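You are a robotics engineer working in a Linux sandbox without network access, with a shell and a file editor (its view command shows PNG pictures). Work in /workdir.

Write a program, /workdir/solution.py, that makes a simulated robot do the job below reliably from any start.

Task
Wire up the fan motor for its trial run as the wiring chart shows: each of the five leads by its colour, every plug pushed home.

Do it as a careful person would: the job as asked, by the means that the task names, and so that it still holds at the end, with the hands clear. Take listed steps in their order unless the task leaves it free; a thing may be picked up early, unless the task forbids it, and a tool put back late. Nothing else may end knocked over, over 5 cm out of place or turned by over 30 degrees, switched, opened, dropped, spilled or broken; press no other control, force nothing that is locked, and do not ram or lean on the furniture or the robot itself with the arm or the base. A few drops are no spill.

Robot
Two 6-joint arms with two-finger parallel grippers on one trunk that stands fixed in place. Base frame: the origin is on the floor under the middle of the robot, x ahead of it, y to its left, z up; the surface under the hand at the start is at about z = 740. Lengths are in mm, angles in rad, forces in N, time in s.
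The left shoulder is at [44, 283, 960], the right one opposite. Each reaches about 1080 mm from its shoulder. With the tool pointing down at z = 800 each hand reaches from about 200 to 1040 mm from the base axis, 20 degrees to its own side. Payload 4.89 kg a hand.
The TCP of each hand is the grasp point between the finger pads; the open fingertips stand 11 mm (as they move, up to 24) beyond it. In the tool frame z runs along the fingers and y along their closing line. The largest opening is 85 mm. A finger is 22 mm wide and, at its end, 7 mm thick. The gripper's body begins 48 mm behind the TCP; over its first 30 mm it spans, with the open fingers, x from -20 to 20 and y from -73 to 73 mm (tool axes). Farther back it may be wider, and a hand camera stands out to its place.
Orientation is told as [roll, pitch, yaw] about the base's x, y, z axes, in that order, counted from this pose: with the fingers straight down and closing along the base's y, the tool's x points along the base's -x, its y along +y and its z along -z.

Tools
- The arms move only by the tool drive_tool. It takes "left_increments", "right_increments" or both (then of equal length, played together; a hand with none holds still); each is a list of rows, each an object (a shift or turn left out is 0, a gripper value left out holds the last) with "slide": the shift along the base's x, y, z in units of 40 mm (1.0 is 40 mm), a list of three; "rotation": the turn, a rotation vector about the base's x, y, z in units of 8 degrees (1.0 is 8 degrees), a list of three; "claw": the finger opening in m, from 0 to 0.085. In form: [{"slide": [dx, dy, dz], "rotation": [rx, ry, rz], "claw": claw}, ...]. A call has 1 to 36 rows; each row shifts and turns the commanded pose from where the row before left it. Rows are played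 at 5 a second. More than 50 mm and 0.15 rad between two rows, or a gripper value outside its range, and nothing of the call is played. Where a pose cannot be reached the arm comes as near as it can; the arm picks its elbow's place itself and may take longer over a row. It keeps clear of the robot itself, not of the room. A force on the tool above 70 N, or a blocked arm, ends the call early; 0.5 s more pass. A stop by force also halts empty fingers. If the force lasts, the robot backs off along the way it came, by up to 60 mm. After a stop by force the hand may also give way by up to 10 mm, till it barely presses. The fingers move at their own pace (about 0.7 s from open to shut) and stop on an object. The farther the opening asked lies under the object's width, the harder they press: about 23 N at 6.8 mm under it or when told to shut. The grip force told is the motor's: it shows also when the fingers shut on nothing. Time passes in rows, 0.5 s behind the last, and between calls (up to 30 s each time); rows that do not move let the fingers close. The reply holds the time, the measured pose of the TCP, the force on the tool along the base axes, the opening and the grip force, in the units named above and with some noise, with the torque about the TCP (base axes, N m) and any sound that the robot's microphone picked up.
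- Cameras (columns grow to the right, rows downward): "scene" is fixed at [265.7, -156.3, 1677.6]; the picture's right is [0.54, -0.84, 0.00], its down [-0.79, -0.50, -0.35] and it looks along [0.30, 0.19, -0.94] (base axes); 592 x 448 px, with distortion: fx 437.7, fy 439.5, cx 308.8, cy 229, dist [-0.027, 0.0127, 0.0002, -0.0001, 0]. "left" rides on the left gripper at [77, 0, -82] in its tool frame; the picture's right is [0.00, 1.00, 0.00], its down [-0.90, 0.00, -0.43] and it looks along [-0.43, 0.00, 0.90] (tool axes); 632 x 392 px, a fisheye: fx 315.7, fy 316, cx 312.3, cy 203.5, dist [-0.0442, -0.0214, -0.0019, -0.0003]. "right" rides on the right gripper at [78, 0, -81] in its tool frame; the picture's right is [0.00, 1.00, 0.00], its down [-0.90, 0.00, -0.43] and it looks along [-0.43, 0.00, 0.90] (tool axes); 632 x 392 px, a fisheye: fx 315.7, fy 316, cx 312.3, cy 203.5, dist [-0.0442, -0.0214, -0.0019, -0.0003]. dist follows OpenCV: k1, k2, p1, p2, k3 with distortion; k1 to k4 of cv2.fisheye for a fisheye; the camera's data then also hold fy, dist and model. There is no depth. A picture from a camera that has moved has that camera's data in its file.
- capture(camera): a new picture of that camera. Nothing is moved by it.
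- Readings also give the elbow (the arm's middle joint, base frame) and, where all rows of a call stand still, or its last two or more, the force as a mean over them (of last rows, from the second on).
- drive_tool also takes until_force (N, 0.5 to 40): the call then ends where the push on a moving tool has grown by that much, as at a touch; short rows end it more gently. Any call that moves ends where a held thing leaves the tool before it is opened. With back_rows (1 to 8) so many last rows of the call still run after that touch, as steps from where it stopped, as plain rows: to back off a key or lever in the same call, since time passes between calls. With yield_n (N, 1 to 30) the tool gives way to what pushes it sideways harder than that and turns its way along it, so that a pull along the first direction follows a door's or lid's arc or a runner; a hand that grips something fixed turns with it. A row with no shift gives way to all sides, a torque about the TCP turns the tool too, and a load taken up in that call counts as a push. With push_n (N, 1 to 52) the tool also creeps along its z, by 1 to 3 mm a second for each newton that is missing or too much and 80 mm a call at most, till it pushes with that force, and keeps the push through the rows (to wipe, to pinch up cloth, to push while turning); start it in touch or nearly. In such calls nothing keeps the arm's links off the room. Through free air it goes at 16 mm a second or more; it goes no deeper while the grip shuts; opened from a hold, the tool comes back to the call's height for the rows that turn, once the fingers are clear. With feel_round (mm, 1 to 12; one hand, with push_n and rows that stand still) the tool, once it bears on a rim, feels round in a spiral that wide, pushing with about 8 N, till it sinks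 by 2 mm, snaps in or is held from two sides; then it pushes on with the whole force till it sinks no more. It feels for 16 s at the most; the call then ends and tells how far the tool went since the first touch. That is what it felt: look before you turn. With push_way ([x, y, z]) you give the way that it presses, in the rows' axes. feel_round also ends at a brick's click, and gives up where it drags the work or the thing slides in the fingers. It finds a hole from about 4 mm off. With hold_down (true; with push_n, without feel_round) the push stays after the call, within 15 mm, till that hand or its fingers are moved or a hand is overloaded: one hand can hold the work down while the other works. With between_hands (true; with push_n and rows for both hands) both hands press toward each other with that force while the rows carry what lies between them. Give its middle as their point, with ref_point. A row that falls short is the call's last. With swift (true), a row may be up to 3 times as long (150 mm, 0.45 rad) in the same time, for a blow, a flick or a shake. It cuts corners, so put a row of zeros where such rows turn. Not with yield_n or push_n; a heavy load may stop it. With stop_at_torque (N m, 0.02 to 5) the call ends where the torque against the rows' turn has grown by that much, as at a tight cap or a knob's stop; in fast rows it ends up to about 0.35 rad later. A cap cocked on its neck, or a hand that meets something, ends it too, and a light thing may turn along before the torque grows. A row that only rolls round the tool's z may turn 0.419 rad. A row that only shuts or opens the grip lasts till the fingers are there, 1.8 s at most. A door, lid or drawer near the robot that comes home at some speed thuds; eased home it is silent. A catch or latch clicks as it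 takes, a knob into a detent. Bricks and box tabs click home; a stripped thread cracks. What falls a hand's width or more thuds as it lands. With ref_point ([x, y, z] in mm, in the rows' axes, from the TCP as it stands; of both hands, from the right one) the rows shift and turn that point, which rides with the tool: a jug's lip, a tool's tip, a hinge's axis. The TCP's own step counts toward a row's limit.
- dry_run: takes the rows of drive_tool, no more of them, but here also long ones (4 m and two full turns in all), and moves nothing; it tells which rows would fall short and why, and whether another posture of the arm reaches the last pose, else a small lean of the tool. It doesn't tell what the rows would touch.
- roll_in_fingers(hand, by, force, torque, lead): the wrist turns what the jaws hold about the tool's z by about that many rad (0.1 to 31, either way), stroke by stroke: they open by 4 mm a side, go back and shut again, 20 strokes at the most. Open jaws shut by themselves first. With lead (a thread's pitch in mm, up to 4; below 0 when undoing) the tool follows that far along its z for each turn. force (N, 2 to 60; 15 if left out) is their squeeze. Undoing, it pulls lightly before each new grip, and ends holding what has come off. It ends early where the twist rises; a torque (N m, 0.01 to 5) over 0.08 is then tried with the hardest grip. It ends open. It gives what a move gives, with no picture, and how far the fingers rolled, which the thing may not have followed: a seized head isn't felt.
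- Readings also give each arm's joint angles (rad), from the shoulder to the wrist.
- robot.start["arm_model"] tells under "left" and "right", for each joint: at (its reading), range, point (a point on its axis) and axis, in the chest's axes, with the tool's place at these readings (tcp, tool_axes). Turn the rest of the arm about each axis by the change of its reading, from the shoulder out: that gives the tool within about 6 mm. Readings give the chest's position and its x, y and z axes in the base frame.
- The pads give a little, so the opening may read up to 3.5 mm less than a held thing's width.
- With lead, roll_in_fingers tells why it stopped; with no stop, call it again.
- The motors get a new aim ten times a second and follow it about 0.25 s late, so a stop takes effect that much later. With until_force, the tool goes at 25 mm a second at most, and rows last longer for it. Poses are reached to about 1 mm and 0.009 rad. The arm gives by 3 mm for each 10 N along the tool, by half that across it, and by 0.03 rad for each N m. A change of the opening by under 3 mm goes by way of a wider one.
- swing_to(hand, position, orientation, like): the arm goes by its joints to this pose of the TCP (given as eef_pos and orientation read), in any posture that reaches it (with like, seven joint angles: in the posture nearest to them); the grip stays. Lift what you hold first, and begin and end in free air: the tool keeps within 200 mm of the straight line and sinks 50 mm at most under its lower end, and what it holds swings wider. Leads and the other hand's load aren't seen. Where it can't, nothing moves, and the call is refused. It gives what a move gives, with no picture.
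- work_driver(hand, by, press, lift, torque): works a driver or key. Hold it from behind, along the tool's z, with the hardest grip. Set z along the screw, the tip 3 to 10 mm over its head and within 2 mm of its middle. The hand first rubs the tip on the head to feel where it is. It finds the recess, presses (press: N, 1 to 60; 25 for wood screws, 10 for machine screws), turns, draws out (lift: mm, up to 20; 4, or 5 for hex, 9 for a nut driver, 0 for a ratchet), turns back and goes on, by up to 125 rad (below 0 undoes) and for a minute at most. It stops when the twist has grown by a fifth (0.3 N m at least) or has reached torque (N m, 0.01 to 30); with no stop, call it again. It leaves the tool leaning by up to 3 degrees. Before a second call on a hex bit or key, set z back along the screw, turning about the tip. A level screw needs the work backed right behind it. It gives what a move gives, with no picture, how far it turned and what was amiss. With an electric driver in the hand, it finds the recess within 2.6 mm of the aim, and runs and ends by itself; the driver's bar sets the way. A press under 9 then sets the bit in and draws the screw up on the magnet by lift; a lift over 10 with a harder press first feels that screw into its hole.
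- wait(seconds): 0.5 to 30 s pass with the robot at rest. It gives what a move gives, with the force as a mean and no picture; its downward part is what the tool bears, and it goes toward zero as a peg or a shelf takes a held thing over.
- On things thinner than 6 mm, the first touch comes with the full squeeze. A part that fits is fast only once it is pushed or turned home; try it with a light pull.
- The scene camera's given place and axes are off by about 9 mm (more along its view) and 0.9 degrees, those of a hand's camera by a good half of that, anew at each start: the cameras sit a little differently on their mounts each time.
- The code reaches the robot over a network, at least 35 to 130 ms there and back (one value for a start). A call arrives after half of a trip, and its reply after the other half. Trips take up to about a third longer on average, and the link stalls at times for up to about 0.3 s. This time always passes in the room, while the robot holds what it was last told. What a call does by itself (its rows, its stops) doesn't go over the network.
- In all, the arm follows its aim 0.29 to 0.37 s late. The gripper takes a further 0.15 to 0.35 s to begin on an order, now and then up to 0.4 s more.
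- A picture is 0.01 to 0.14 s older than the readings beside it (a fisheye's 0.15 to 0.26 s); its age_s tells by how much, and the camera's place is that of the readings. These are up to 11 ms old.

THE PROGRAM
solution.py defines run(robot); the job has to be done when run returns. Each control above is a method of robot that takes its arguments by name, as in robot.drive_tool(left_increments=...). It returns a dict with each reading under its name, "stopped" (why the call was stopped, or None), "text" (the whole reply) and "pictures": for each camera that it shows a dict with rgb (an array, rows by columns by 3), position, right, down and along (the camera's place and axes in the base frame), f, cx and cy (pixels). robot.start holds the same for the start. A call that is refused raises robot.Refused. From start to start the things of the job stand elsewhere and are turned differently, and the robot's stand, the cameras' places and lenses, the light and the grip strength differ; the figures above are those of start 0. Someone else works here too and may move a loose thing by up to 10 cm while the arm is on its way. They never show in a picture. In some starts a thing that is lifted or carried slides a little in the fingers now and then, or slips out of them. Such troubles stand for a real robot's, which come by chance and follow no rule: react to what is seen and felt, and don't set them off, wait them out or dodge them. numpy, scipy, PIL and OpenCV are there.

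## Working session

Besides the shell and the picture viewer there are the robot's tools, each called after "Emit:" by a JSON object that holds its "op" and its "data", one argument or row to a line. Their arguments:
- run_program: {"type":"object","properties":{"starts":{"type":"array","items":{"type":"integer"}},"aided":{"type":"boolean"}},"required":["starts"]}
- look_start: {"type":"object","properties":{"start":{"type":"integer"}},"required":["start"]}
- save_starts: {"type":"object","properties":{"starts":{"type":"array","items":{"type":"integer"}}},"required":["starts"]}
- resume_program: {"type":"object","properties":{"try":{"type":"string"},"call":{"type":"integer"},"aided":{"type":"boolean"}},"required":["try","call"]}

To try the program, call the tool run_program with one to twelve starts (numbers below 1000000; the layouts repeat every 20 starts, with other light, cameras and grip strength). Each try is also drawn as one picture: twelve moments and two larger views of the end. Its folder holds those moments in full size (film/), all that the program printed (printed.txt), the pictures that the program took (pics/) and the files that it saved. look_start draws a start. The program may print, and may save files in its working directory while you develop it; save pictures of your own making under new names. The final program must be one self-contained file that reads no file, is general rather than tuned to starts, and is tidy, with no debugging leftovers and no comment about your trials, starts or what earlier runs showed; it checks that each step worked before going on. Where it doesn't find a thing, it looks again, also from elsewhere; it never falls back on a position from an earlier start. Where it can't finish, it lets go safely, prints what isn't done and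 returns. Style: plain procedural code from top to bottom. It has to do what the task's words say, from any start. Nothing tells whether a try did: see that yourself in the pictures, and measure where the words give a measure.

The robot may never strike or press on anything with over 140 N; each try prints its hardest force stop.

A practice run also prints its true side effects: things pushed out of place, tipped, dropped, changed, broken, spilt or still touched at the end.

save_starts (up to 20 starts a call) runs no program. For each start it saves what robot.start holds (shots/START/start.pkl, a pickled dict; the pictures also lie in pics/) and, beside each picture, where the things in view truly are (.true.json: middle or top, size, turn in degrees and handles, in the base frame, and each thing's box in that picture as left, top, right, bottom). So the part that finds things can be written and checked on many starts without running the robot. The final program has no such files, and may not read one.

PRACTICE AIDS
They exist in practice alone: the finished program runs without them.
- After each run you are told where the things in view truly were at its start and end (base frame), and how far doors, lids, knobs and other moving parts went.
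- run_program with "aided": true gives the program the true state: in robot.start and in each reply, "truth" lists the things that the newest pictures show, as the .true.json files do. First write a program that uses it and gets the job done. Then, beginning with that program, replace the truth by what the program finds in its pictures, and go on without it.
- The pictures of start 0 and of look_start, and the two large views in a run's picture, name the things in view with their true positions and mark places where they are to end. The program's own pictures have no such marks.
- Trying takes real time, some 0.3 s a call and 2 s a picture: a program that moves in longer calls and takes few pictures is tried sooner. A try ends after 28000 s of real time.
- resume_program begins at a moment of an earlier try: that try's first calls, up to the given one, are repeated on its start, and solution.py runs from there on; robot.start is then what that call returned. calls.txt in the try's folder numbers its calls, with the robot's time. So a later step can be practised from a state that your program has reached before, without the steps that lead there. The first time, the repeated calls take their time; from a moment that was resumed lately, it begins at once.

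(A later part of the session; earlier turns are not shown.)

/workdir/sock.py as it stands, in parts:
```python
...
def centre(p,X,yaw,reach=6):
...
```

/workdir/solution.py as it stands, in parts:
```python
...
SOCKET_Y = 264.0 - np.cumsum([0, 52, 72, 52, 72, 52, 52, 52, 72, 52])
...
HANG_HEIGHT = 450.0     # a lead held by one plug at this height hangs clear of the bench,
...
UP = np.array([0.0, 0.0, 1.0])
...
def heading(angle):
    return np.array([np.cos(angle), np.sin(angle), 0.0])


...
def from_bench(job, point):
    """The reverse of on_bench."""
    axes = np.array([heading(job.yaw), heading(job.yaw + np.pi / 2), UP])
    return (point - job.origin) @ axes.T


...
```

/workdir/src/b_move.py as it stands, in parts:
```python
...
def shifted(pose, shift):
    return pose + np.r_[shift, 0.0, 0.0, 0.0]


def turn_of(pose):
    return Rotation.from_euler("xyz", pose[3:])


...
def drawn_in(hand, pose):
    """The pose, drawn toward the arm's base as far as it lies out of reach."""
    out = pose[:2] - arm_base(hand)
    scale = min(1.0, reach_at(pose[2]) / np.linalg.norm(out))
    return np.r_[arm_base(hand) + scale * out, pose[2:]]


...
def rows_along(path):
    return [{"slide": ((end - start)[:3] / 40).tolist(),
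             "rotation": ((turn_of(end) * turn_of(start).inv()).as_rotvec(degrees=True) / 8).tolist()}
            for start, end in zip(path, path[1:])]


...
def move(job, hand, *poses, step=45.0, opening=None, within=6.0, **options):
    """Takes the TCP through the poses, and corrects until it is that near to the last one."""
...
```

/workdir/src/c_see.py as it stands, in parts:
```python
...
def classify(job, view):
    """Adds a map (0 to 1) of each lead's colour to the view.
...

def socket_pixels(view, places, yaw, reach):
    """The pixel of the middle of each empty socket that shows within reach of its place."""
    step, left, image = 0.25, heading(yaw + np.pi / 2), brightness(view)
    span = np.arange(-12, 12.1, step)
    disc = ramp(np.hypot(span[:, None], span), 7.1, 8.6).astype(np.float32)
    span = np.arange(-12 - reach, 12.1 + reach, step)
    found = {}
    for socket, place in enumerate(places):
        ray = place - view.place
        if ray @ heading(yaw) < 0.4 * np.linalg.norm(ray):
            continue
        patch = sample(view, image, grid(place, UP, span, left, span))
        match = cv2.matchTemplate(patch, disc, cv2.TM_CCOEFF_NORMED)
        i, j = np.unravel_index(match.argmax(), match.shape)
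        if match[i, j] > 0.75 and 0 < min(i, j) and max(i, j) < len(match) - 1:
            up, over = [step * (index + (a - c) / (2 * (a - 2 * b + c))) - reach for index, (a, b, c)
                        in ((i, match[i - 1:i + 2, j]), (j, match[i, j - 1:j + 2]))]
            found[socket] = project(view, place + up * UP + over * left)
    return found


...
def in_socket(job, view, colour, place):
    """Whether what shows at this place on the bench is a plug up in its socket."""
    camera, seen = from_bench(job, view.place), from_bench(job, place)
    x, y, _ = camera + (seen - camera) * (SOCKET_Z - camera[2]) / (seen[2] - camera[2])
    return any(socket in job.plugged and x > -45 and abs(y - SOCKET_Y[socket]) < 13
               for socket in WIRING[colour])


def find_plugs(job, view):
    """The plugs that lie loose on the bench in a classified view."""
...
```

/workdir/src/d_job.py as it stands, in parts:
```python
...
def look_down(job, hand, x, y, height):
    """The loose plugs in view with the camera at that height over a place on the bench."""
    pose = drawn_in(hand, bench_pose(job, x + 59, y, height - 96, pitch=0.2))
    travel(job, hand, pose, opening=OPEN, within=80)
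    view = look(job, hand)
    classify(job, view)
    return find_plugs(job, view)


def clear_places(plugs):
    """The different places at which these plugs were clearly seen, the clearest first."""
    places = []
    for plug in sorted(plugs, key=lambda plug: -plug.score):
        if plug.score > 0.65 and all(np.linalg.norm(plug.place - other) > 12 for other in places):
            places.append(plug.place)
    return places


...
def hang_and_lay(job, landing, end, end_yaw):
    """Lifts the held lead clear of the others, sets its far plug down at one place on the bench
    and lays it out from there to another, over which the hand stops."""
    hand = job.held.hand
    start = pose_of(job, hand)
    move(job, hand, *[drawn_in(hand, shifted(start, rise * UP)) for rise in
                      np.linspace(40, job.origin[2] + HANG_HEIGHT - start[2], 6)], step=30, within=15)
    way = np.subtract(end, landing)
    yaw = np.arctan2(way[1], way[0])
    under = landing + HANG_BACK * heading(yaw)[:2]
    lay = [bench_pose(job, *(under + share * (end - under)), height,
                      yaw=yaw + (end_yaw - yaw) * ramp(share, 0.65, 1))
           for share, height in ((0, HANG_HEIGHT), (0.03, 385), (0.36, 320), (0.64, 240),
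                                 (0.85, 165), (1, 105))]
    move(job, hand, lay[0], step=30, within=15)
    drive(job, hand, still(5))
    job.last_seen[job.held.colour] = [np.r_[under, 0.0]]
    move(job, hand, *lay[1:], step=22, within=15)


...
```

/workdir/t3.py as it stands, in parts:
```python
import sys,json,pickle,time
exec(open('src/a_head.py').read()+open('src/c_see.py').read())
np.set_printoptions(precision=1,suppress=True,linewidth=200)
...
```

```bash
cd /workdir && python3 - <<'E'
def sub(f,a,b):
    s=open(f).read(); assert s.count(a)==1,(a,s.count(a)); open(f,'w').write(s.replace(a,b))
C='src/c_see.py'; D='src/d_job.py'; B='src/b_move.py'
sub(D,'''    """The loose plugs in view with the camera at that height over a place on the bench."""''','''    """The loose plugs that show clearly with the camera at that height over a place."""''')
sub(D,"""    classify(job, view)
    return find_plugs(job, view)
""","""    classify(job, view)
    return [plug for plug in find_plugs(job, view) if plug.score > 0.65]
""")
sub(D,'''def clear_places(plugs):
    """The different places at which these plugs were clearly seen, the clearest first."""''','''def places_of(plugs):
    """The different places at which these plugs were seen, the clearest first."""''')
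sub(D,"if plug.score > 0.65 and all(np.linalg","if all(np.linalg")
s=open(D).read().replace("clear_places","places_of"); open(D,'w').write(s)
E
python3 build.py final && awk 'length>100{print FILENAME": "FNR": "length": "$0}' solution.py; python3 - <<'E'
import ast,re
src=open('/workdir/solution.py').read(); t=ast.parse(src)
names=[n.name for n in t.body if isinstance(n,(ast.FunctionDef,ast.ClassDef))]+[x.id for n in t.body if isinstance(n,ast.Assign) for x in ast.walk(n.targets[0]) if isinstance(x,ast.Name)]
print([n for n in names if len(re.findall(r'\b'+n+r'\b',src))<2], 'once:',[n for n in names if len(re.findall(r'\b'+n+r'\b',src))==2])
for f in t.body:
    if isinstance(f,ast.FunctionDef):
        st={x.id for x in ast.walk(f) if isinstance(x,ast.Name) and isinstance(x.ctx,ast.Store)}|{a.arg for a in ast.walk(f) if isinstance(a,ast.arg)}
        ld={x.id for x in ast.walk(f) if isinstance(x,ast.Name) and isinstance(x.ctx,ast.Load)}
        if st-ld-{'_'}: print(f.name,st-ld)
E
```

```text
1033 lines
solution.py: 143: 102:              "rotation": ((turn_of(end) * turn_of(start).inv()).as_rotvec(degrees=True) / 8).tolist()}
solution.py: 357: 101:             up, over = [step * (index + (a - c) / (2 * (a - 2 * b + c))) - reach for index, (a, b, c)
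solution.py: 477: 105:             if inner[round(centre.real), round(centre.imag)] and not in_socket(job, view, colour, place):
solution.py: 505: 101:     for x, y, z in ((540, 90, 930), (600, 30, 920), (480, 170, 960), (640, 150, 920), (440, 0, 930)):
solution.py: 731: 102:                       np.linspace(40, job.origin[2] + HANG_HEIGHT - start[2], 6)], step=30, within=15)
solution.py: 748: 101:     outward = np.sign(from_bench(job, goal[:3])[1] - SOCKET_Y[anchor]) * heading(job.yaw + np.pi / 2)
solution.py: 753: 102:                        np.sin(np.pi * share) * (45 * bow * outward + 55 * UP) + 55 * (1 - share) * UP)
['run'] once: ['free_pixels', 'dark_discs', 'match_socket_row', 'fit_plug', 'room_beside', 'in_socket', 'find_shoulder', 'first_sight', 'scan', 'viewpoints', 'choose_step', 'clear_of_boxes', 'look_closely', 'let_go', 'swing_round', 'push_in', 'bare_spot', 'gap_at', 'plug_first_end', 'plug_second_end', 'lay_anew', 'set_aside', 'wire', 'wire_all', 'check_all', 'TETHER', 'HANG_BACK', 'WRIST_TURN', 'GIVE', 'BODY', 'FLANKS', 'ENDS', 'TAIL']
```

```bash
cd /workdir && python3 - <<'E'
def sub(f,a,b):
    s=open(f).read(); assert s.count(a)==1,(a,s.count(a)); open(f,'w').write(s.replace(a,b))
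C='src/c_see.py'; D='src/d_job.py'; B='src/b_move.py'
sub(B,'''    return [{"slide": ((end - start)[:3] / 40).tolist(),
             "rotation": ((turn_of(end) * turn_of(start).inv()).as_rotvec(degrees=True) / 8).tolist()}
            for start, end in zip(path, path[1:])]
''','''    rows = []
    for start, end in zip(path, path[1:]):
        turn = (turn_of(end) * turn_of(start).inv()).as_rotvec(degrees=True)
        rows.append({"slide": ((end - start)[:3] / 40).tolist(), "rotation": (turn / 8).tolist()})
    return rows
''')
sub(C,'''            up, over = [step * (index + (a - c) / (2 * (a - 2 * b + c))) - reach for index, (a, b, c)
                        in ((i, match[i - 1:i + 2, j]), (j, match[i, j - 1:j + 2]))]
''','''            up = step * (i + vertex(*match[i - 1:i + 2, j])) - reach
            over = step * (j + vertex(*match[i, j - 1:j + 2])) - reach
''')
sub(C,'''def socket_pixels(view''','''def vertex(before, peak, after):
    """Where the parabola through three neighbouring values peaks, counted from the middle one."""
    return (before - after) / (2 * (before - 2 * peak + after))


def socket_pixels(view''')
sub(C,'''            if inner[round(centre.real), round(centre.imag)] and not in_socket(job, view, colour, place):
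''','''            whole = inner[round(centre.real), round(centre.imag)]
            if whole and not in_socket(job, view, colour, place):
''')
sub(D,'''    for x, y, z in ((540, 90, 930), (600, 30, 920), (480, 170, 960), (640, 150, 920), (440, 0, 930)):
''','''    for x, y, z in ((540, 90, 930), (600, 30, 920), (480, 170, 960), (640, 150, 920),
                    (440, 0, 930)):
''')
sub(D,'''    move(job, hand, *[drawn_in(hand, shifted(start, rise * UP)) for rise in
                      np.linspace(40, job.origin[2] + HANG_HEIGHT - start[2], 6)], step=30, within=15)
''','''    lift = [drawn_in(hand, shifted(start, rise * UP))
            for rise in np.linspace(40, job.origin[2] + HANG_HEIGHT - start[2], 6)]
    move(job, hand, *lift, step=30, within=15)
''')
sub(D,'''    outward = np.sign(from_bench(job, goal[:3])[1] - SOCKET_Y[anchor]) * heading(job.yaw + np.pi / 2)
    bow = min(1.0, abs(goal[5] - start[5]) / 2.5)
''','''    side = np.sign(from_bench(job, goal[:3])[1] - SOCKET_Y[anchor])
    outward = 45 * side * min(1.0, abs(goal[5] - start[5]) / 2.5) * heading(job.yaw + np.pi / 2)
''')
sub(D,'''                       np.sin(np.pi * share) * (45 * bow * outward + 55 * UP) + 55 * (1 - share) * UP)
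''','''                       np.sin(np.pi * share) * (outward + 55 * UP) + 55 * (1 - share) * UP)
''')
E
python3 build.py final && awk 'length>100{print FILENAME": "FNR": "length": "$0}' solution.py; python3 build.py dev; rm -rf src_016; cp -r src src_016
```

```text
1043 lines
1106 lines
```

Emit:
{"op": "run_program", "data": {
  "starts": [36,37,38,39,40,41,42,43,44,45,48,54],
  "aided": true
}}

```text
start 36: the program ran to its end; ended at 607 s after 364 calls; force stops 0; side effects: none; picture: runs/017_start36/film.png
truly, at the start (base frame, mm): red lead middle [555.0, 111.0, 743.0]; red plug middle [643.0, 179.0, 746.0], turned -67.0 degrees; red plug middle [665.0, 128.0, 746.0], turned -67.0 degrees; yellow lead middle [532.0, -67.0, 743.0]; yellow plug middle [639.0, -97.0, 746.0], turned -120.0 degrees; yellow plug middle [611.0, -145.0, 746.0], turned -120.0 degrees; black lead middle [481.0, 232.0, 743.0]; black plug middle [570.0, 298.0, 746.0], turned -68.0 degrees; black plug middle [591.0, 247.0, 746.0], turned -68.0 degrees; blue lead middle [519.0, -304.0, 743.0]; blue plug middle [616.0, -251.0, 746.0], turned -76.0 degrees; blue plug middle [630.0, -305.0, 746.0], turned -76.0 degrees; white lead middle [517.0, 28.0, 744.0]; white plug middle [626.0, 50.0, 747.0], turned -91.0 degrees; white plug middle [623.0, -6.0, 746.0], turned -94.0 degrees; short fan blade middle [620.0, 431.0, 748.0], turned 0.0 degrees
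truly, at the end (base frame, mm): red lead middle [606.0, 209.0, 759.0]; red plug middle [709.0, 270.0, 782.0], turned -90.0 degrees; red plug middle [709.0, 146.0, 782.0], turned -90.0 degrees; yellow lead middle [612.0, 123.0, 763.0]; yellow plug middle [709.0, 218.0, 782.0], turned -90.0 degrees; yellow plug middle [709.0, 22.0, 782.0], turned -90.0 degrees; black lead middle [606.0, 32.0, 760.0]; black plug middle [709.0, 94.0, 782.0], turned -90.0 degrees; black plug middle [709.0, -30.0, 782.0], turned -90.0 degrees; blue lead middle [616.0, -141.0, 761.0]; blue plug middle [709.0, -206.0, 782.0], turned -90.0 degrees; blue plug middle [709.0, -82.0, 782.0], turned -90.0 degrees; white lead middle [606.0, -197.0, 760.0]; white plug middle [709.0, -134.0, 782.0], turned -90.0 degrees; white plug middle [709.0, -258.0, 782.0], turned -90.0 degrees; blue bearing middle [505.0, -550.0, 745.0], turned -90.0 degrees
All five leads are plugged home as the chart shows.
sim 606.5 real 908 calls 364

start 37: the program ran to its end; ended at 646 s after 403 calls; force stops 0; side effects: none; picture: runs/017_start37/film.png
truly, at the start (base frame, mm): red lead middle [595.0, 88.0, 743.0]; red plug middle [705.0, 102.0, 746.0], turned -98.0 degrees; red plug middle [697.0, 47.0, 746.0], turned -98.0 degrees; yellow lead middle [569.0, -199.0, 743.0]; yellow plug middle [673.0, -161.0, 746.0], turned -84.0 degrees; yellow plug middle [678.0, -216.0, 746.0], turned -84.0 degrees; black lead middle [478.0, 208.0, 743.0]; black plug middle [589.0, 211.0, 746.0], turned -104.0 degrees; black plug middle [575.0, 156.0, 746.0], turned -104.0 degrees; blue lead middle [569.0, -299.0, 743.0]; blue plug middle [677.0, -276.0, 746.0], turned -92.0 degrees; blue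 plug middle [675.0, -332.0, 746.0], turned -92.0 degrees; white lead middle [594.0, -84.0, 743.0]; white plug middle [703.0, -61.0, 746.0], turned -93.0 degrees; white plug middle [700.0, -117.0, 746.0], turned -93.0 degrees; wound stator middle [600.0, -495.0, 811.0], turned -90.0 degrees
truly, at the end (base frame, mm): red lead middle [657.0, 160.0, 758.0]; red plug middle [759.0, 220.0, 782.0], turned -90.0 degrees; red plug middle [759.0, 96.0, 782.0], turned -90.0 degrees; yellow lead middle [662.0, 72.0, 763.0]; yellow plug middle [759.0, 168.0, 782.0], turned -90.0 degrees; yellow plug middle [759.0, -28.0, 782.0], turned -90.0 degrees; black lead middle [656.0, -16.0, 760.0]; black plug middle [759.0, 44.0, 782.0], turned -90.0 degrees; black plug middle [759.0, -80.0, 782.0], turned -90.0 degrees; blue lead middle [669.0, -187.0, 761.0]; blue plug middle [759.0, -256.0, 782.0], turned -90.0 degrees; blue plug middle [759.0, -132.0, 782.0], turned -90.0 degrees; white lead middle [657.0, -250.0, 760.0]; white plug middle [759.0, -184.0, 782.0], turned -90.0 degrees; white plug middle [759.0, -308.0, 782.0], turned -90.0 degrees; wound stator middle [600.0, -495.0, 811.0], turned -90.0 degrees
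All five leads are plugged home as the chart shows.
sim 645.8 real 938 calls 403

start 38: the program ran to its end; ended at 669 s after 411 calls; force stops 0; side effects: none; picture: runs/017_start38/film.png
truly, at the start (base frame, mm): red lead middle [513.0, 133.0, 744.0]; red plug middle [604.0, 198.0, 746.0], turned -69.0 degrees; red plug middle [622.0, 145.0, 747.0], turned -70.0 degrees; yellow lead middle [550.0, -45.0, 743.0]; yellow plug middle [656.0, -12.0, 746.0], turned -88.0 degrees; yellow plug middle [658.0, -68.0, 746.0], turned -88.0 degrees; black lead middle [546.0, 315.0, 743.0]; black plug middle [657.0, 324.0, 746.0], turned -100.0 degrees; black plug middle [647.0, 269.0, 746.0], turned -100.0 degrees; blue lead middle [570.0, -182.0, 743.0]; blue plug middle [680.0, -188.0, 746.0], turned -108.0 degrees; blue plug middle [663.0, -242.0, 746.0], turned -108.0 degrees; white lead middle [589.0, 86.0, 743.0]; white plug middle [700.0, 92.0, 746.0], turned -102.0 degrees; white plug middle [688.0, 37.0, 746.0], turned -102.0 degrees; short fan blade middle [670.0, 481.0, 748.0], turned 0.0 degrees
truly, at the end (base frame, mm): red lead middle [656.0, 261.0, 759.0]; red plug middle [757.0, 320.0, 782.0], turned -90.0 degrees; red plug middle [759.0, 196.0, 782.0], turned -90.0 degrees; yellow lead middle [662.0, 172.0, 763.0]; yellow plug middle [759.0, 268.0, 782.0], turned -90.0 degrees; yellow plug middle [759.0, 72.0, 782.0], turned -90.0 degrees; black lead middle [656.0, 83.0, 760.0]; black plug middle [759.0, 144.0, 782.0], turned -90.0 degrees; black plug middle [759.0, 20.0, 782.0], turned -90.0 degrees; blue lead middle [668.0, -89.0, 761.0]; blue plug middle [759.0, -156.0, 782.0], turned -90.0 degrees; blue plug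 middle [759.0, -32.0, 782.0], turned -90.0 degrees; white lead middle [656.0, -147.0, 760.0]; white plug middle [759.0, -84.0, 782.0], turned -90.0 degrees; white plug middle [759.0, -208.0, 782.0], turned -90.0 degrees; red bearing middle [560.0, -565.0, 745.0], turned -90.0 degrees
All five leads are plugged home as the chart shows.
sim 669.1 real 1006 calls 411

start 39: the program ran to its end; ended at 677 s after 401 calls; force stops 0; side effects: none; picture: runs/017_start39/film.png
truly, at the start (base frame, mm): red lead middle [539.0, 113.0, 743.0]; red plug middle [635.0, 169.0, 746.0], turned -75.0 degrees; red plug middle [649.0, 115.0, 746.0], turned -75.0 degrees; yellow lead middle [565.0, -77.0, 743.0]; yellow plug middle [673.0, -51.0, 746.0], turned -91.0 degrees; yellow plug middle [672.0, -107.0, 746.0], turned -91.0 degrees; black lead middle [554.0, 248.0, 743.0]; black plug middle [638.0, 321.0, 746.0], turned -64.0 degrees; black plug middle [663.0, 270.0, 746.0], turned -64.0 degrees; blue lead middle [554.0, -263.0, 743.0]; blue plug middle [665.0, -266.0, 746.0], turned -106.0 degrees; blue plug middle [649.0, -320.0, 746.0], turned -106.0 degrees; white lead middle [545.0, 11.0, 743.0]; white plug middle [644.0, 62.0, 746.0], turned -77.0 degrees; white plug middle [656.0, 7.0, 746.0], turned -77.0 degrees; wound stator middle [550.0, -445.0, 811.0], turned -90.0 degrees
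truly, at the end (base frame, mm): red lead middle [613.0, 186.0, 762.0]; red plug middle [709.0, 146.0, 782.0], turned -90.0 degrees; red plug middle [709.0, 270.0, 782.0], turned -90.0 degrees; yellow lead middle [615.0, 112.0, 765.0]; yellow plug middle [709.0, 22.0, 782.0], turned -90.0 degrees; yellow plug middle [709.0, 218.0, 782.0], turned -90.0 degrees; black lead middle [606.0, 34.0, 760.0]; black plug middle [709.0, 94.0, 782.0], turned -90.0 degrees; black plug middle [709.0, -30.0, 782.0], turned -90.0 degrees; blue lead middle [616.0, -140.0, 761.0]; blue plug middle [709.0, -206.0, 782.0], turned -90.0 degrees; blue plug middle [709.0, -82.0, 782.0], turned -90.0 degrees; white lead middle [606.0, -197.0, 760.0]; white plug middle [709.0, -134.0, 782.0], turned -90.0 degrees; white plug middle [709.0, -258.0, 782.0], turned -90.0 degrees; blue bearing middle [505.0, -550.0, 745.0], turned -90.0 degrees
All five leads are plugged home as the chart shows.
sim 677.3 real 985 calls 401

start 40: the program ran to its end; ended at 704 s after 408 calls; force stops 0; side effects: none; picture: runs/017_start40/film.png
truly, at the start (base frame, mm): red lead middle [524.0, 96.0, 744.0]; red plug middle [632.0, 139.0, 746.0], turned -84.0 degrees; red plug middle [625.0, 85.0, 746.0], turned -76.0 degrees; yellow lead middle [512.0, -82.0, 743.0]; yellow plug middle [623.0, -82.0, 746.0], turned -105.0 degrees; yellow plug middle [609.0, -136.0, 746.0], turned -105.0 degrees; black lead middle [502.0, 244.0, 743.0]; black plug middle [603.0, 289.0, 746.0], turned -81.0 degrees; black plug middle [612.0, 233.0, 746.0], turned -81.0 degrees; blue lead middle [481.0, -227.0, 743.0]; blue plug middle [585.0, -188.0, 746.0], turned -84.0 degrees; blue plug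 middle [591.0, -244.0, 746.0], turned -84.0 degrees; white lead middle [564.0, 15.0, 744.0]; white plug middle [667.0, 50.0, 746.0], turned -86.0 degrees; white plug middle [675.0, -5.0, 746.0], turned -86.0 degrees; wound stator middle [550.0, -445.0, 811.0], turned -90.0 degrees
truly, at the end (base frame, mm): red lead middle [607.0, 214.0, 759.0]; red plug middle [709.0, 270.0, 782.0], turned -90.0 degrees; red plug middle [709.0, 146.0, 782.0], turned -90.0 degrees; yellow lead middle [614.0, 115.0, 763.0]; yellow plug middle [709.0, 22.0, 782.0], turned -90.0 degrees; yellow plug middle [709.0, 218.0, 782.0], turned -90.0 degrees; black lead middle [606.0, 34.0, 760.0]; black plug middle [709.0, 94.0, 782.0], turned -90.0 degrees; black plug middle [709.0, -30.0, 782.0], turned -90.0 degrees; blue lead middle [607.0, -144.0, 759.0]; blue plug middle [709.0, -82.0, 782.0], turned -90.0 degrees; blue plug middle [709.0, -206.0, 782.0], turned -90.0 degrees; white lead middle [621.0, -180.0, 760.0]; white plug middle [709.0, -258.0, 782.0], turned -90.0 degrees; white plug middle [709.0, -134.0, 782.0], turned -90.0 degrees; blue bearing middle [505.0, -550.0, 745.0], turned -90.0 degrees
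All five leads are plugged home as the chart shows.
sim 703.6 real 1002 calls 408

start 41: the program ran to its end; ended at 684 s after 407 calls; force stops 0; side effects: none; picture: runs/017_start41/film.png
truly, at the start (base frame, mm): red lead middle [561.0, 168.0, 743.0]; red plug middle [670.0, 187.0, 746.0], turned -95.0 degrees; red plug middle [665.0, 131.0, 746.0], turned -95.0 degrees; yellow lead middle [603.0, -91.0, 747.0]; yellow plug middle [701.0, -41.0, 746.0], turned -74.0 degrees; yellow plug middle [716.0, -95.0, 746.0], turned -74.0 degrees; black lead middle [600.0, 292.0, 743.0]; black plug middle [705.0, 329.0, 746.0], turned -85.0 degrees; black plug middle [710.0, 274.0, 746.0], turned -85.0 degrees; blue lead middle [535.0, -112.0, 743.0]; blue plug middle [642.0, -142.0, 746.0], turned -120.0 degrees; blue plug middle [614.0, -190.0, 746.0], turned -120.0 degrees; white lead middle [604.0, -21.0, 743.0]; white plug middle [683.0, 57.0, 746.0], turned -60.0 degrees; white plug middle [711.0, 8.0, 746.0], turned -60.0 degrees; wound stator middle [600.0, -395.0, 811.0], turned -90.0 degrees
truly, at the end (base frame, mm): red lead middle [657.0, 262.0, 759.0]; red plug middle [759.0, 320.0, 782.0], turned -90.0 degrees; red plug middle [759.0, 196.0, 782.0], turned -90.0 degrees; yellow lead middle [661.0, 173.0, 765.0]; yellow plug middle [758.0, 268.0, 782.0], turned -90.0 degrees; yellow plug middle [759.0, 72.0, 782.0], turned -90.0 degrees; black lead middle [656.0, 83.0, 760.0]; black plug middle [759.0, 144.0, 782.0], turned -90.0 degrees; black plug middle [759.0, 20.0, 782.0], turned -90.0 degrees; blue lead middle [673.0, -85.0, 760.0]; blue plug middle [759.0, -156.0, 782.0], turned -90.0 degrees; blue plug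 middle [759.0, -32.0, 782.0], turned -90.0 degrees; white lead middle [657.0, -151.0, 760.0]; white plug middle [759.0, -84.0, 782.0], turned -90.0 degrees; white plug middle [759.0, -208.0, 782.0], turned -90.0 degrees; red bearing middle [560.0, -565.0, 745.0], turned -90.0 degrees
All five leads are plugged home as the chart shows.
sim 683.9 real 979 calls 407

start 42: the program ran to its end; ended at 689 s after 398 calls; force stops 0; side effects: none; picture: runs/017_start42/film.png
truly, at the start (base frame, mm): red lead middle [557.0, 156.0, 743.0]; red plug middle [668.0, 157.0, 746.0], turned -105.0 degrees; red plug middle [654.0, 102.0, 746.0], turned -105.0 degrees; yellow lead middle [541.0, -116.0, 743.0]; yellow plug middle [638.0, -61.0, 746.0], turned -76.0 degrees; yellow plug middle [652.0, -116.0, 746.0], turned -76.0 degrees; black lead middle [563.0, 275.0, 743.0]; black plug middle [668.0, 312.0, 746.0], turned -86.0 degrees; black plug middle [672.0, 256.0, 746.0], turned -86.0 degrees; blue lead middle [471.0, -272.0, 743.0]; blue plug middle [562.0, -208.0, 746.0], turned -70.0 degrees; blue plug middle [581.0, -261.0, 746.0], turned -70.0 degrees; white lead middle [537.0, 18.0, 743.0]; white plug middle [647.0, 33.0, 746.0], turned -97.0 degrees; white plug middle [640.0, -23.0, 746.0], turned -97.0 degrees; wound stator middle [550.0, -445.0, 811.0], turned -90.0 degrees
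truly, at the end (base frame, mm): red lead middle [607.0, 212.0, 758.0]; red plug middle [709.0, 270.0, 782.0], turned -90.0 degrees; red plug middle [709.0, 146.0, 782.0], turned -90.0 degrees; yellow lead middle [613.0, 123.0, 762.0]; yellow plug middle [709.0, 218.0, 782.0], turned -90.0 degrees; yellow plug middle [709.0, 22.0, 782.0], turned -90.0 degrees; black lead middle [606.0, 33.0, 759.0]; black plug middle [709.0, 94.0, 782.0], turned -90.0 degrees; black plug middle [709.0, -30.0, 782.0], turned -90.0 degrees; blue lead middle [619.0, -137.0, 760.0]; blue plug middle [709.0, -206.0, 782.0], turned -90.0 degrees; blue plug middle [709.0, -82.0, 782.0], turned -90.0 degrees; white lead middle [606.0, -197.0, 760.0]; white plug middle [709.0, -134.0, 782.0], turned -90.0 degrees; white plug middle [709.0, -258.0, 782.0], turned -90.0 degrees; blue bearing middle [505.0, -550.0, 745.0], turned -90.0 degrees
All five leads are plugged home as the chart shows.
sim 688.7 real 994 calls 398

start 43: the program ran to its end; ended at 678 s after 419 calls; force stops 0; side effects: none; picture: runs/017_start43/film.png
truly, at the start (base frame, mm): red lead middle [531.0, 143.0, 745.0]; red plug middle [638.0, 172.0, 747.0], turned -87.0 degrees; red plug middle [638.0, 116.0, 746.0], turned -90.0 degrees; yellow lead middle [526.0, -99.0, 743.0]; yellow plug middle [631.0, -64.0, 746.0], turned -87.0 degrees; yellow plug middle [635.0, -120.0, 746.0], turned -87.0 degrees; black lead middle [530.0, 193.0, 743.0]; black plug middle [601.0, 279.0, 746.0], turned -55.0 degrees; black plug middle [634.0, 233.0, 746.0], turned -54.0 degrees; blue lead middle [555.0, -311.0, 743.0]; blue plug middle [657.0, -267.0, 746.0], turned -81.0 degrees; blue plug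 middle [666.0, -323.0, 746.0], turned -81.0 degrees; white lead middle [537.0, 0.0, 743.0]; white plug middle [636.0, 51.0, 746.0], turned -77.0 degrees; white plug middle [648.0, -3.0, 746.0], turned -77.0 degrees; short fan blade middle [620.0, 431.0, 748.0], turned 0.0 degrees
truly, at the end (base frame, mm): red lead middle [607.0, 211.0, 758.0]; red plug middle [709.0, 270.0, 782.0], turned -90.0 degrees; red plug middle [709.0, 146.0, 782.0], turned -90.0 degrees; yellow lead middle [613.0, 123.0, 762.0]; yellow plug middle [709.0, 218.0, 782.0], turned -90.0 degrees; yellow plug middle [709.0, 22.0, 782.0], turned -90.0 degrees; black lead middle [606.0, 34.0, 760.0]; black plug middle [709.0, 94.0, 782.0], turned -90.0 degrees; black plug middle [709.0, -30.0, 782.0], turned -90.0 degrees; blue lead middle [606.0, -145.0, 760.0]; blue plug middle [709.0, -82.0, 782.0], turned -90.0 degrees; blue plug middle [709.0, -206.0, 782.0], turned -90.0 degrees; white lead middle [606.0, -197.0, 760.0]; white plug middle [709.0, -134.0, 782.0], turned -90.0 degrees; white plug middle [709.0, -258.0, 782.0], turned -90.0 degrees; blue bearing middle [505.0, -550.0, 745.0], turned -90.0 degrees
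All five leads are plugged home as the chart shows.
sim 677.7 real 972 calls 419

start 44: the program ran to its end; ended at 688 s after 402 calls; force stops 0; side effects: none; picture: runs/017_start44/film.png
truly, at the start (base frame, mm): red lead middle [498.0, 103.0, 743.0]; red plug middle [603.0, 138.0, 746.0], turned -87.0 degrees; red plug middle [606.0, 82.0, 746.0], turned -87.0 degrees; yellow lead middle [511.0, -179.0, 743.0]; yellow plug middle [600.0, -113.0, 746.0], turned -69.0 degrees; yellow plug middle [621.0, -166.0, 746.0], turned -68.0 degrees; black lead middle [501.0, 256.0, 743.0]; black plug middle [611.0, 273.0, 746.0], turned -96.0 degrees; black plug middle [605.0, 218.0, 746.0], turned -96.0 degrees; blue lead middle [536.0, -273.0, 743.0]; blue plug middle [637.0, -228.0, 746.0], turned -80.0 degrees; blue plug middle [647.0, -283.0, 746.0], turned -80.0 degrees; white lead middle [497.0, -28.0, 743.0]; white plug middle [588.0, 35.0, 746.0], turned -70.0 degrees; white plug middle [607.0, -18.0, 746.0], turned -70.0 degrees; wound stator middle [550.0, -445.0, 811.0], turned -90.0 degrees
truly, at the end (base frame, mm): red lead middle [613.0, 185.0, 764.0]; red plug middle [709.0, 146.0, 782.0], turned -90.0 degrees; red plug middle [709.0, 270.0, 782.0], turned -90.0 degrees; yellow lead middle [612.0, 123.0, 766.0]; yellow plug middle [709.0, 218.0, 782.0], turned -90.0 degrees; yellow plug middle [709.0, 22.0, 782.0], turned -90.0 degrees; black lead middle [606.0, 34.0, 760.0]; black plug middle [709.0, 94.0, 782.0], turned -90.0 degrees; black plug middle [709.0, -30.0, 782.0], turned -90.0 degrees; blue lead middle [621.0, -137.0, 760.0]; blue plug middle [709.0, -206.0, 782.0], turned -90.0 degrees; blue plug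 middle [709.0, -82.0, 782.0], turned -90.0 degrees; white lead middle [606.0, -197.0, 760.0]; white plug middle [709.0, -134.0, 782.0], turned -90.0 degrees; white plug middle [709.0, -258.0, 782.0], turned -90.0 degrees; blue bearing middle [505.0, -550.0, 745.0], turned -90.0 degrees
All five leads are plugged home as the chart shows.
sim 687.8 real 958 calls 402

start 45: the program ran to its end; ended at 696 s after 429 calls; force stops 0; side effects: none; picture: runs/017_start45/film.png
truly, at the start (base frame, mm): red lead middle [535.0, 114.0, 743.0]; red plug middle [645.0, 128.0, 746.0], turned -98.0 degrees; red plug middle [637.0, 72.0, 746.0], turned -98.0 degrees; yellow lead middle [520.0, -132.0, 743.0]; yellow plug middle [611.0, -68.0, 746.0], turned -70.0 degrees; yellow plug middle [631.0, -120.0, 746.0], turned -70.0 degrees; black lead middle [526.0, 211.0, 743.0]; black plug middle [623.0, 265.0, 746.0], turned -75.0 degrees; black plug middle [637.0, 211.0, 746.0], turned -75.0 degrees; blue lead middle [478.0, -186.0, 744.0]; blue plug middle [588.0, -197.0, 747.0], turned -109.0 degrees; blue plug middle [569.0, -249.0, 746.0], turned -111.0 degrees; white lead middle [533.0, 4.0, 743.0]; white plug middle [639.0, 37.0, 746.0], turned -87.0 degrees; white plug middle [642.0, -19.0, 746.0], turned -87.0 degrees; short fan blade middle [620.0, 431.0, 748.0], turned 0.0 degrees
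truly, at the end (base frame, mm): red lead middle [614.0, 185.0, 764.0]; red plug middle [709.0, 146.0, 782.0], turned -90.0 degrees; red plug middle [709.0, 270.0, 782.0], turned -90.0 degrees; yellow lead middle [612.0, 122.0, 766.0]; yellow plug middle [709.0, 218.0, 782.0], turned -90.0 degrees; yellow plug middle [709.0, 22.0, 782.0], turned -90.0 degrees; black lead middle [605.0, 33.0, 760.0]; black plug middle [708.0, 94.0, 782.0], turned -90.0 degrees; black plug middle [709.0, -30.0, 782.0], turned -90.0 degrees; blue lead middle [606.0, -145.0, 760.0]; blue plug middle [709.0, -82.0, 782.0], turned -90.0 degrees; blue plug middle [709.0, -206.0, 782.0], turned -90.0 degrees; white lead middle [606.0, -197.0, 760.0]; white plug middle [709.0, -134.0, 782.0], turned -90.0 degrees; white plug middle [709.0, -258.0, 782.0], turned -90.0 degrees; blue bearing middle [505.0, -550.0, 745.0], turned -90.0 degrees
All five leads are plugged home as the chart shows.
sim 696.2 real 1001 calls 429

start 48: the program ran to its end; ended at 724 s after 425 calls; force stops 0; side effects: none; picture: runs/017_start48/film.png
truly, at the start (base frame, mm): red lead middle [491.0, 139.0, 743.0]; red plug middle [579.0, 212.0, 746.0], turned -62.0 degrees; red plug middle [594.0, 163.0, 747.0], turned -61.0 degrees; yellow lead middle [551.0, -65.0, 743.0]; yellow plug middle [662.0, -66.0, 746.0], turned -106.0 degrees; yellow plug middle [647.0, -120.0, 746.0], turned -106.0 degrees; black lead middle [551.0, 362.0, 743.0]; black plug middle [661.0, 354.0, 746.0], turned -109.0 degrees; black plug middle [643.0, 301.0, 746.0], turned -109.0 degrees; blue lead middle [467.0, -200.0, 743.0]; blue plug middle [571.0, -162.0, 746.0], turned -84.0 degrees; blue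 plug middle [577.0, -217.0, 746.0], turned -84.0 degrees; white lead middle [539.0, 88.0, 744.0]; white plug middle [647.0, 96.0, 746.0], turned -101.0 degrees; white plug middle [642.0, 43.0, 746.0], turned -99.0 degrees; wound stator middle [550.0, -395.0, 811.0], turned -90.0 degrees
truly, at the end (base frame, mm): red lead middle [609.0, 244.0, 762.0]; red plug middle [709.0, 196.0, 782.0], turned -90.0 degrees; red plug middle [709.0, 320.0, 782.0], turned -90.0 degrees; yellow lead middle [615.0, 171.0, 764.0]; yellow plug middle [709.0, 268.0, 782.0], turned -90.0 degrees; yellow plug middle [709.0, 72.0, 782.0], turned -90.0 degrees; black lead middle [615.0, 84.0, 765.0]; black plug middle [709.0, 20.0, 782.0], turned -90.0 degrees; black plug middle [709.0, 144.0, 782.0], turned -90.0 degrees; blue lead middle [624.0, -86.0, 760.0]; blue plug middle [709.0, -156.0, 782.0], turned -90.0 degrees; blue plug middle [709.0, -32.0, 782.0], turned -90.0 degrees; white lead middle [627.0, -136.0, 760.0]; white plug middle [709.0, -208.0, 782.0], turned -90.0 degrees; white plug middle [709.0, -84.0, 782.0], turned -90.0 degrees; red bearing middle [510.0, -565.0, 745.0], turned -90.0 degrees
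All five leads are plugged home as the chart shows.
sim 723.5 real 1049 calls 425

start 54: the program ran to its end; ended at 688 s after 390 calls; force stops 0; side effects: none; picture: runs/017_start54/film.png
truly, at the start (base frame, mm): red lead middle [613.0, 175.0, 743.0]; red plug middle [721.0, 198.0, 746.0], turned -93.0 degrees; red plug middle [719.0, 142.0, 746.0], turned -93.0 degrees; yellow lead middle [600.0, -30.0, 743.0]; yellow plug middle [709.0, -14.0, 746.0], turned -96.0 degrees; yellow plug middle [703.0, -69.0, 746.0], turned -96.0 degrees; black lead middle [652.0, 263.0, 743.0]; black plug middle [759.0, 291.0, 746.0], turned -90.0 degrees; black plug middle [759.0, 235.0, 746.0], turned -90.0 degrees; blue lead middle [565.0, -193.0, 743.0]; blue plug middle [667.0, -148.0, 746.0], turned -81.0 degrees; blue plug middle [676.0, -204.0, 746.0], turned -81.0 degrees; white lead middle [610.0, 82.0, 743.0]; white plug middle [720.0, 91.0, 746.0], turned -100.0 degrees; white plug middle [711.0, 36.0, 746.0], turned -100.0 degrees; wound stator middle [650.0, -395.0, 811.0], turned -90.0 degrees
truly, at the end (base frame, mm): red lead middle [707.0, 261.0, 759.0]; red plug middle [809.0, 320.0, 782.0], turned -90.0 degrees; red plug middle [809.0, 196.0, 782.0], turned -90.0 degrees; yellow lead middle [713.0, 172.0, 762.0]; yellow plug middle [809.0, 268.0, 782.0], turned -90.0 degrees; yellow plug middle [809.0, 72.0, 782.0], turned -90.0 degrees; black lead middle [706.0, 83.0, 760.0]; black plug middle [809.0, 144.0, 782.0], turned -90.0 degrees; black plug middle [809.0, 20.0, 782.0], turned -90.0 degrees; blue lead middle [706.0, -95.0, 760.0]; blue plug middle [809.0, -32.0, 782.0], turned -90.0 degrees; blue plug middle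 [809.0, -156.0, 782.0], turned -90.0 degrees; white lead middle [706.0, -145.0, 760.0]; white plug middle [809.0, -84.0, 782.0], turned -90.0 degrees; white plug middle [809.0, -208.0, 782.0], turned -90.0 degrees; red bearing middle [610.0, -565.0, 745.0], turned -90.0 degrees
All five leads are plugged home as the chart shows.
sim 688.4 real 983 calls 390
```

```bash
cd /workdir; f(){ awk -v s="> insert $2 " 'index($0,s){n=1} n&&n++<'$3' {print}' runs/017_start$1/log.txt | sed 's/^ *//' | cut -c1-130; }; f 38 0 17; echo; f 41 1 15; echo; f 45 3 15; python3 - <<'E'
import json
for r,c in (('38','red'),('41','yellow'),('45','black')):
    last=None
    for l in open(f'/workdir/runs/017_start{r}/views.jsonl'):
        v=json.loads(l); x=[(t['centre'],t['tilt']) for t in v['truth'] if t['name']==c+' plug' and t['centre'][2]>775 and t['centre'][0]>v['origin'][0]-16]
        if x and x!=last: print(r,c,v['n'],x); last=x
E
grep -A3 "check_plug left red 0" runs/017_start38/log.txt | grep shoulder
```

```text
> insert 0 #269 t=453.1
. #270 l4 p=[-43.1 262.7  64.3] yaw=0.00 F=[-0.9, 0.1, 0.1] w=12.8   
. #271 l2 p=[-44.7 264.6  63.2] yaw=-0.01 F=[0.6, 0.4, -0.3] w=12.8   
. #272 l2 p=[-45.8 264.8  62. ] yaw=0.00 F=[0.4, -0.8, -0.2] w=12.8   
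. #273 l2 p=[-45.5 263.6  61.6] yaw=0.00 F=[0.3, -0.7, -0.9] w=12.8   
. #274 l2 p=[-44.1 263.8  63. ] yaw=0.00 F=[-0.2, -0.5, -0.4] w=12.8   
T held [  6.8   0.  -19.7] -90.0 98
. #276 l9 p=[-34.6 263.5  63.4] yaw=0.00 F=[-2.7, -0.3, -0.4] w=12.8 {'until_force': 13} stopped in row 7 (left hand): the force o
. #277 l3 p=[-23.2 263.8  59.5] yaw=0.00 F=[-0.4, -0.2, -0.1] w=12.8 {'push_n': 12, 'feel_round': 6} stopped in row 3 (left hand):
> press_home left #277 t=468.4
. #278 l2 p=[-22.4 263.6  59.7] yaw=0.00 F=[-8.9, -1.1, 2.2] w=12.8   
. #279 l2 p=[-21.9 263.7  60. ] yaw=0.00 F=[-19.7, 2.3, 5.6] w=12.8   
. #280 l2 p=[-20.5 263.5  60. ] yaw=0.00 F=[-23.7, 2.9, 7.1] w=12.8   
. #281 l2 p=[-17.  263.7  60.6] yaw=0.00 F=[-26.2, 1.6, 7.8] w=12.8   
. #282 l3 p=[-17.3 263.7  60.2] yaw=0.00 F=[-0.1, 0.0, 2.6] w=12.8   ['heard: snap']
. #283 l3 p=[-17.7 263.7  59.4] yaw=0.00 F=[-0.2, 0.0, -0.5] w=23.5   

> insert 1 #217 t=384.4
. #218 l4 p=[-44.5 210.9  63. ] yaw=-0.00 F=[0.1, 0.1, 0.5] w=12.9   
. #219 l2 p=[-45.1 212.   62. ] yaw=0.01 F=[1.0, -0.5, 0.2] w=12.9   
T held [  4.2  -0.2 -17.5] -90.0 94
. #221 l9 p=[-33.6 213.1  61.2] yaw=0.01 F=[-0.8, 0.3, -0.7] w=12.9 {'until_force': 13} stopped in row 8 (left hand): the force on
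. #222 l3 p=[-19.1 211.9  59.3] yaw=-0.00 F=[-0.4, -0.3, -0.9] w=12.9 {'push_n': 12, 'feel_round': 6} stopped in row 3 (left hand)
> press_home left #222 t=397.5
. #223 l2 p=[-18.7 211.8  59.5] yaw=-0.00 F=[-10.5, 1.1, 2.7] w=12.9   
. #224 l2 p=[-16.3 211.9  59.7] yaw=-0.00 F=[-11.5, 0.6, 2.3] w=12.9   ['heard: snap']
. #225 l2 p=[-16.2 211.8  59.6] yaw=0.00 F=[-22.8, -0.1, 3.8] w=12.9   
. #226 l2 p=[-16.1 211.8  59.6] yaw=0.00 F=[-39.2, 1.8, 8.4] w=12.9   
. #227 l4 p=[-16.1 211.9  59.5] yaw=0.00 F=[0.6, 0.6, 0.2] w=12.9   
. #228 l3 p=[-16.9 211.7  59.3] yaw=0.00 F=[0.0, -0.1, 0.8] w=23.6   
> check_plug left yellow 1 #228 t=405.3

> insert 3 #220 t=381.0
. #221 l4 p=[-45.9  88.1  61.5] yaw=-0.00 F=[0.7, 0.4, 0.1] w=12.9   
. #222 l2 p=[-45.   88.4  62.5] yaw=-0.00 F=[0.0, -0.7, 0.0] w=12.9   
T held [  2.1  -0.3 -19.1] -90.0 93
. #224 l9 p=[-22.3  88.   61.4] yaw=0.00 F=[-2.2, 3.4, -4.9] w=12.9 {'until_force': 13}  
> press_home left #224 t=386.2
. #225 l2 p=[-20.4  87.7  61.6] yaw=0.00 F=[-5.0, 4.8, -4.3] w=12.9   
. #226 l2 p=[-18.1  88.   62. ] yaw=0.00 F=[-9.2, 2.6, -1.2] w=12.9   
. #227 l2 p=[-15.2  88.   61.7] yaw=0.00 F=[-8.5, 1.7, -2.7] w=12.9   
. #228 l2 p=[-15.   88.   61.7] yaw=0.00 F=[-19.7, 0.7, -0.9] w=12.9   ['heard: snap']
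. #229 l2 p=[-14.9  88.   61.6] yaw=0.00 F=[-31.1, 5.5, 2.3] w=12.9   
. #230 l4 p=[-14.9  88.   61.7] yaw=0.00 F=[-1.8, 0.6, -8.1] w=12.9   
. #231 l3 p=[-15.   88.1  61.7] yaw=0.00 F=[0.1, 0.4, 0.0] w=23.8   
> check_plug left black 3 #231 t=395.8
38 red 286 [([757.0, 320.0, 782.0], 90)]
38 red 317 [([757.0, 320.0, 782.0], 90), ([759.0, 196.0, 782.0], 91)]
41 yellow 231 [([758.0, 268.0, 782.0], 91)]
41 yellow 256 [([758.0, 268.0, 782.0], 91), ([759.0, 72.0, 782.0], 91)]
45 black 234 [([708.0, 94.0, 782.0], 91)]
45 black 258 [([708.0, 94.0, 782.0], 91), ([709.0, -30.0, 782.0], 90)]
      = find_shoulder -2.00
  = find_shoulder -2.25
```

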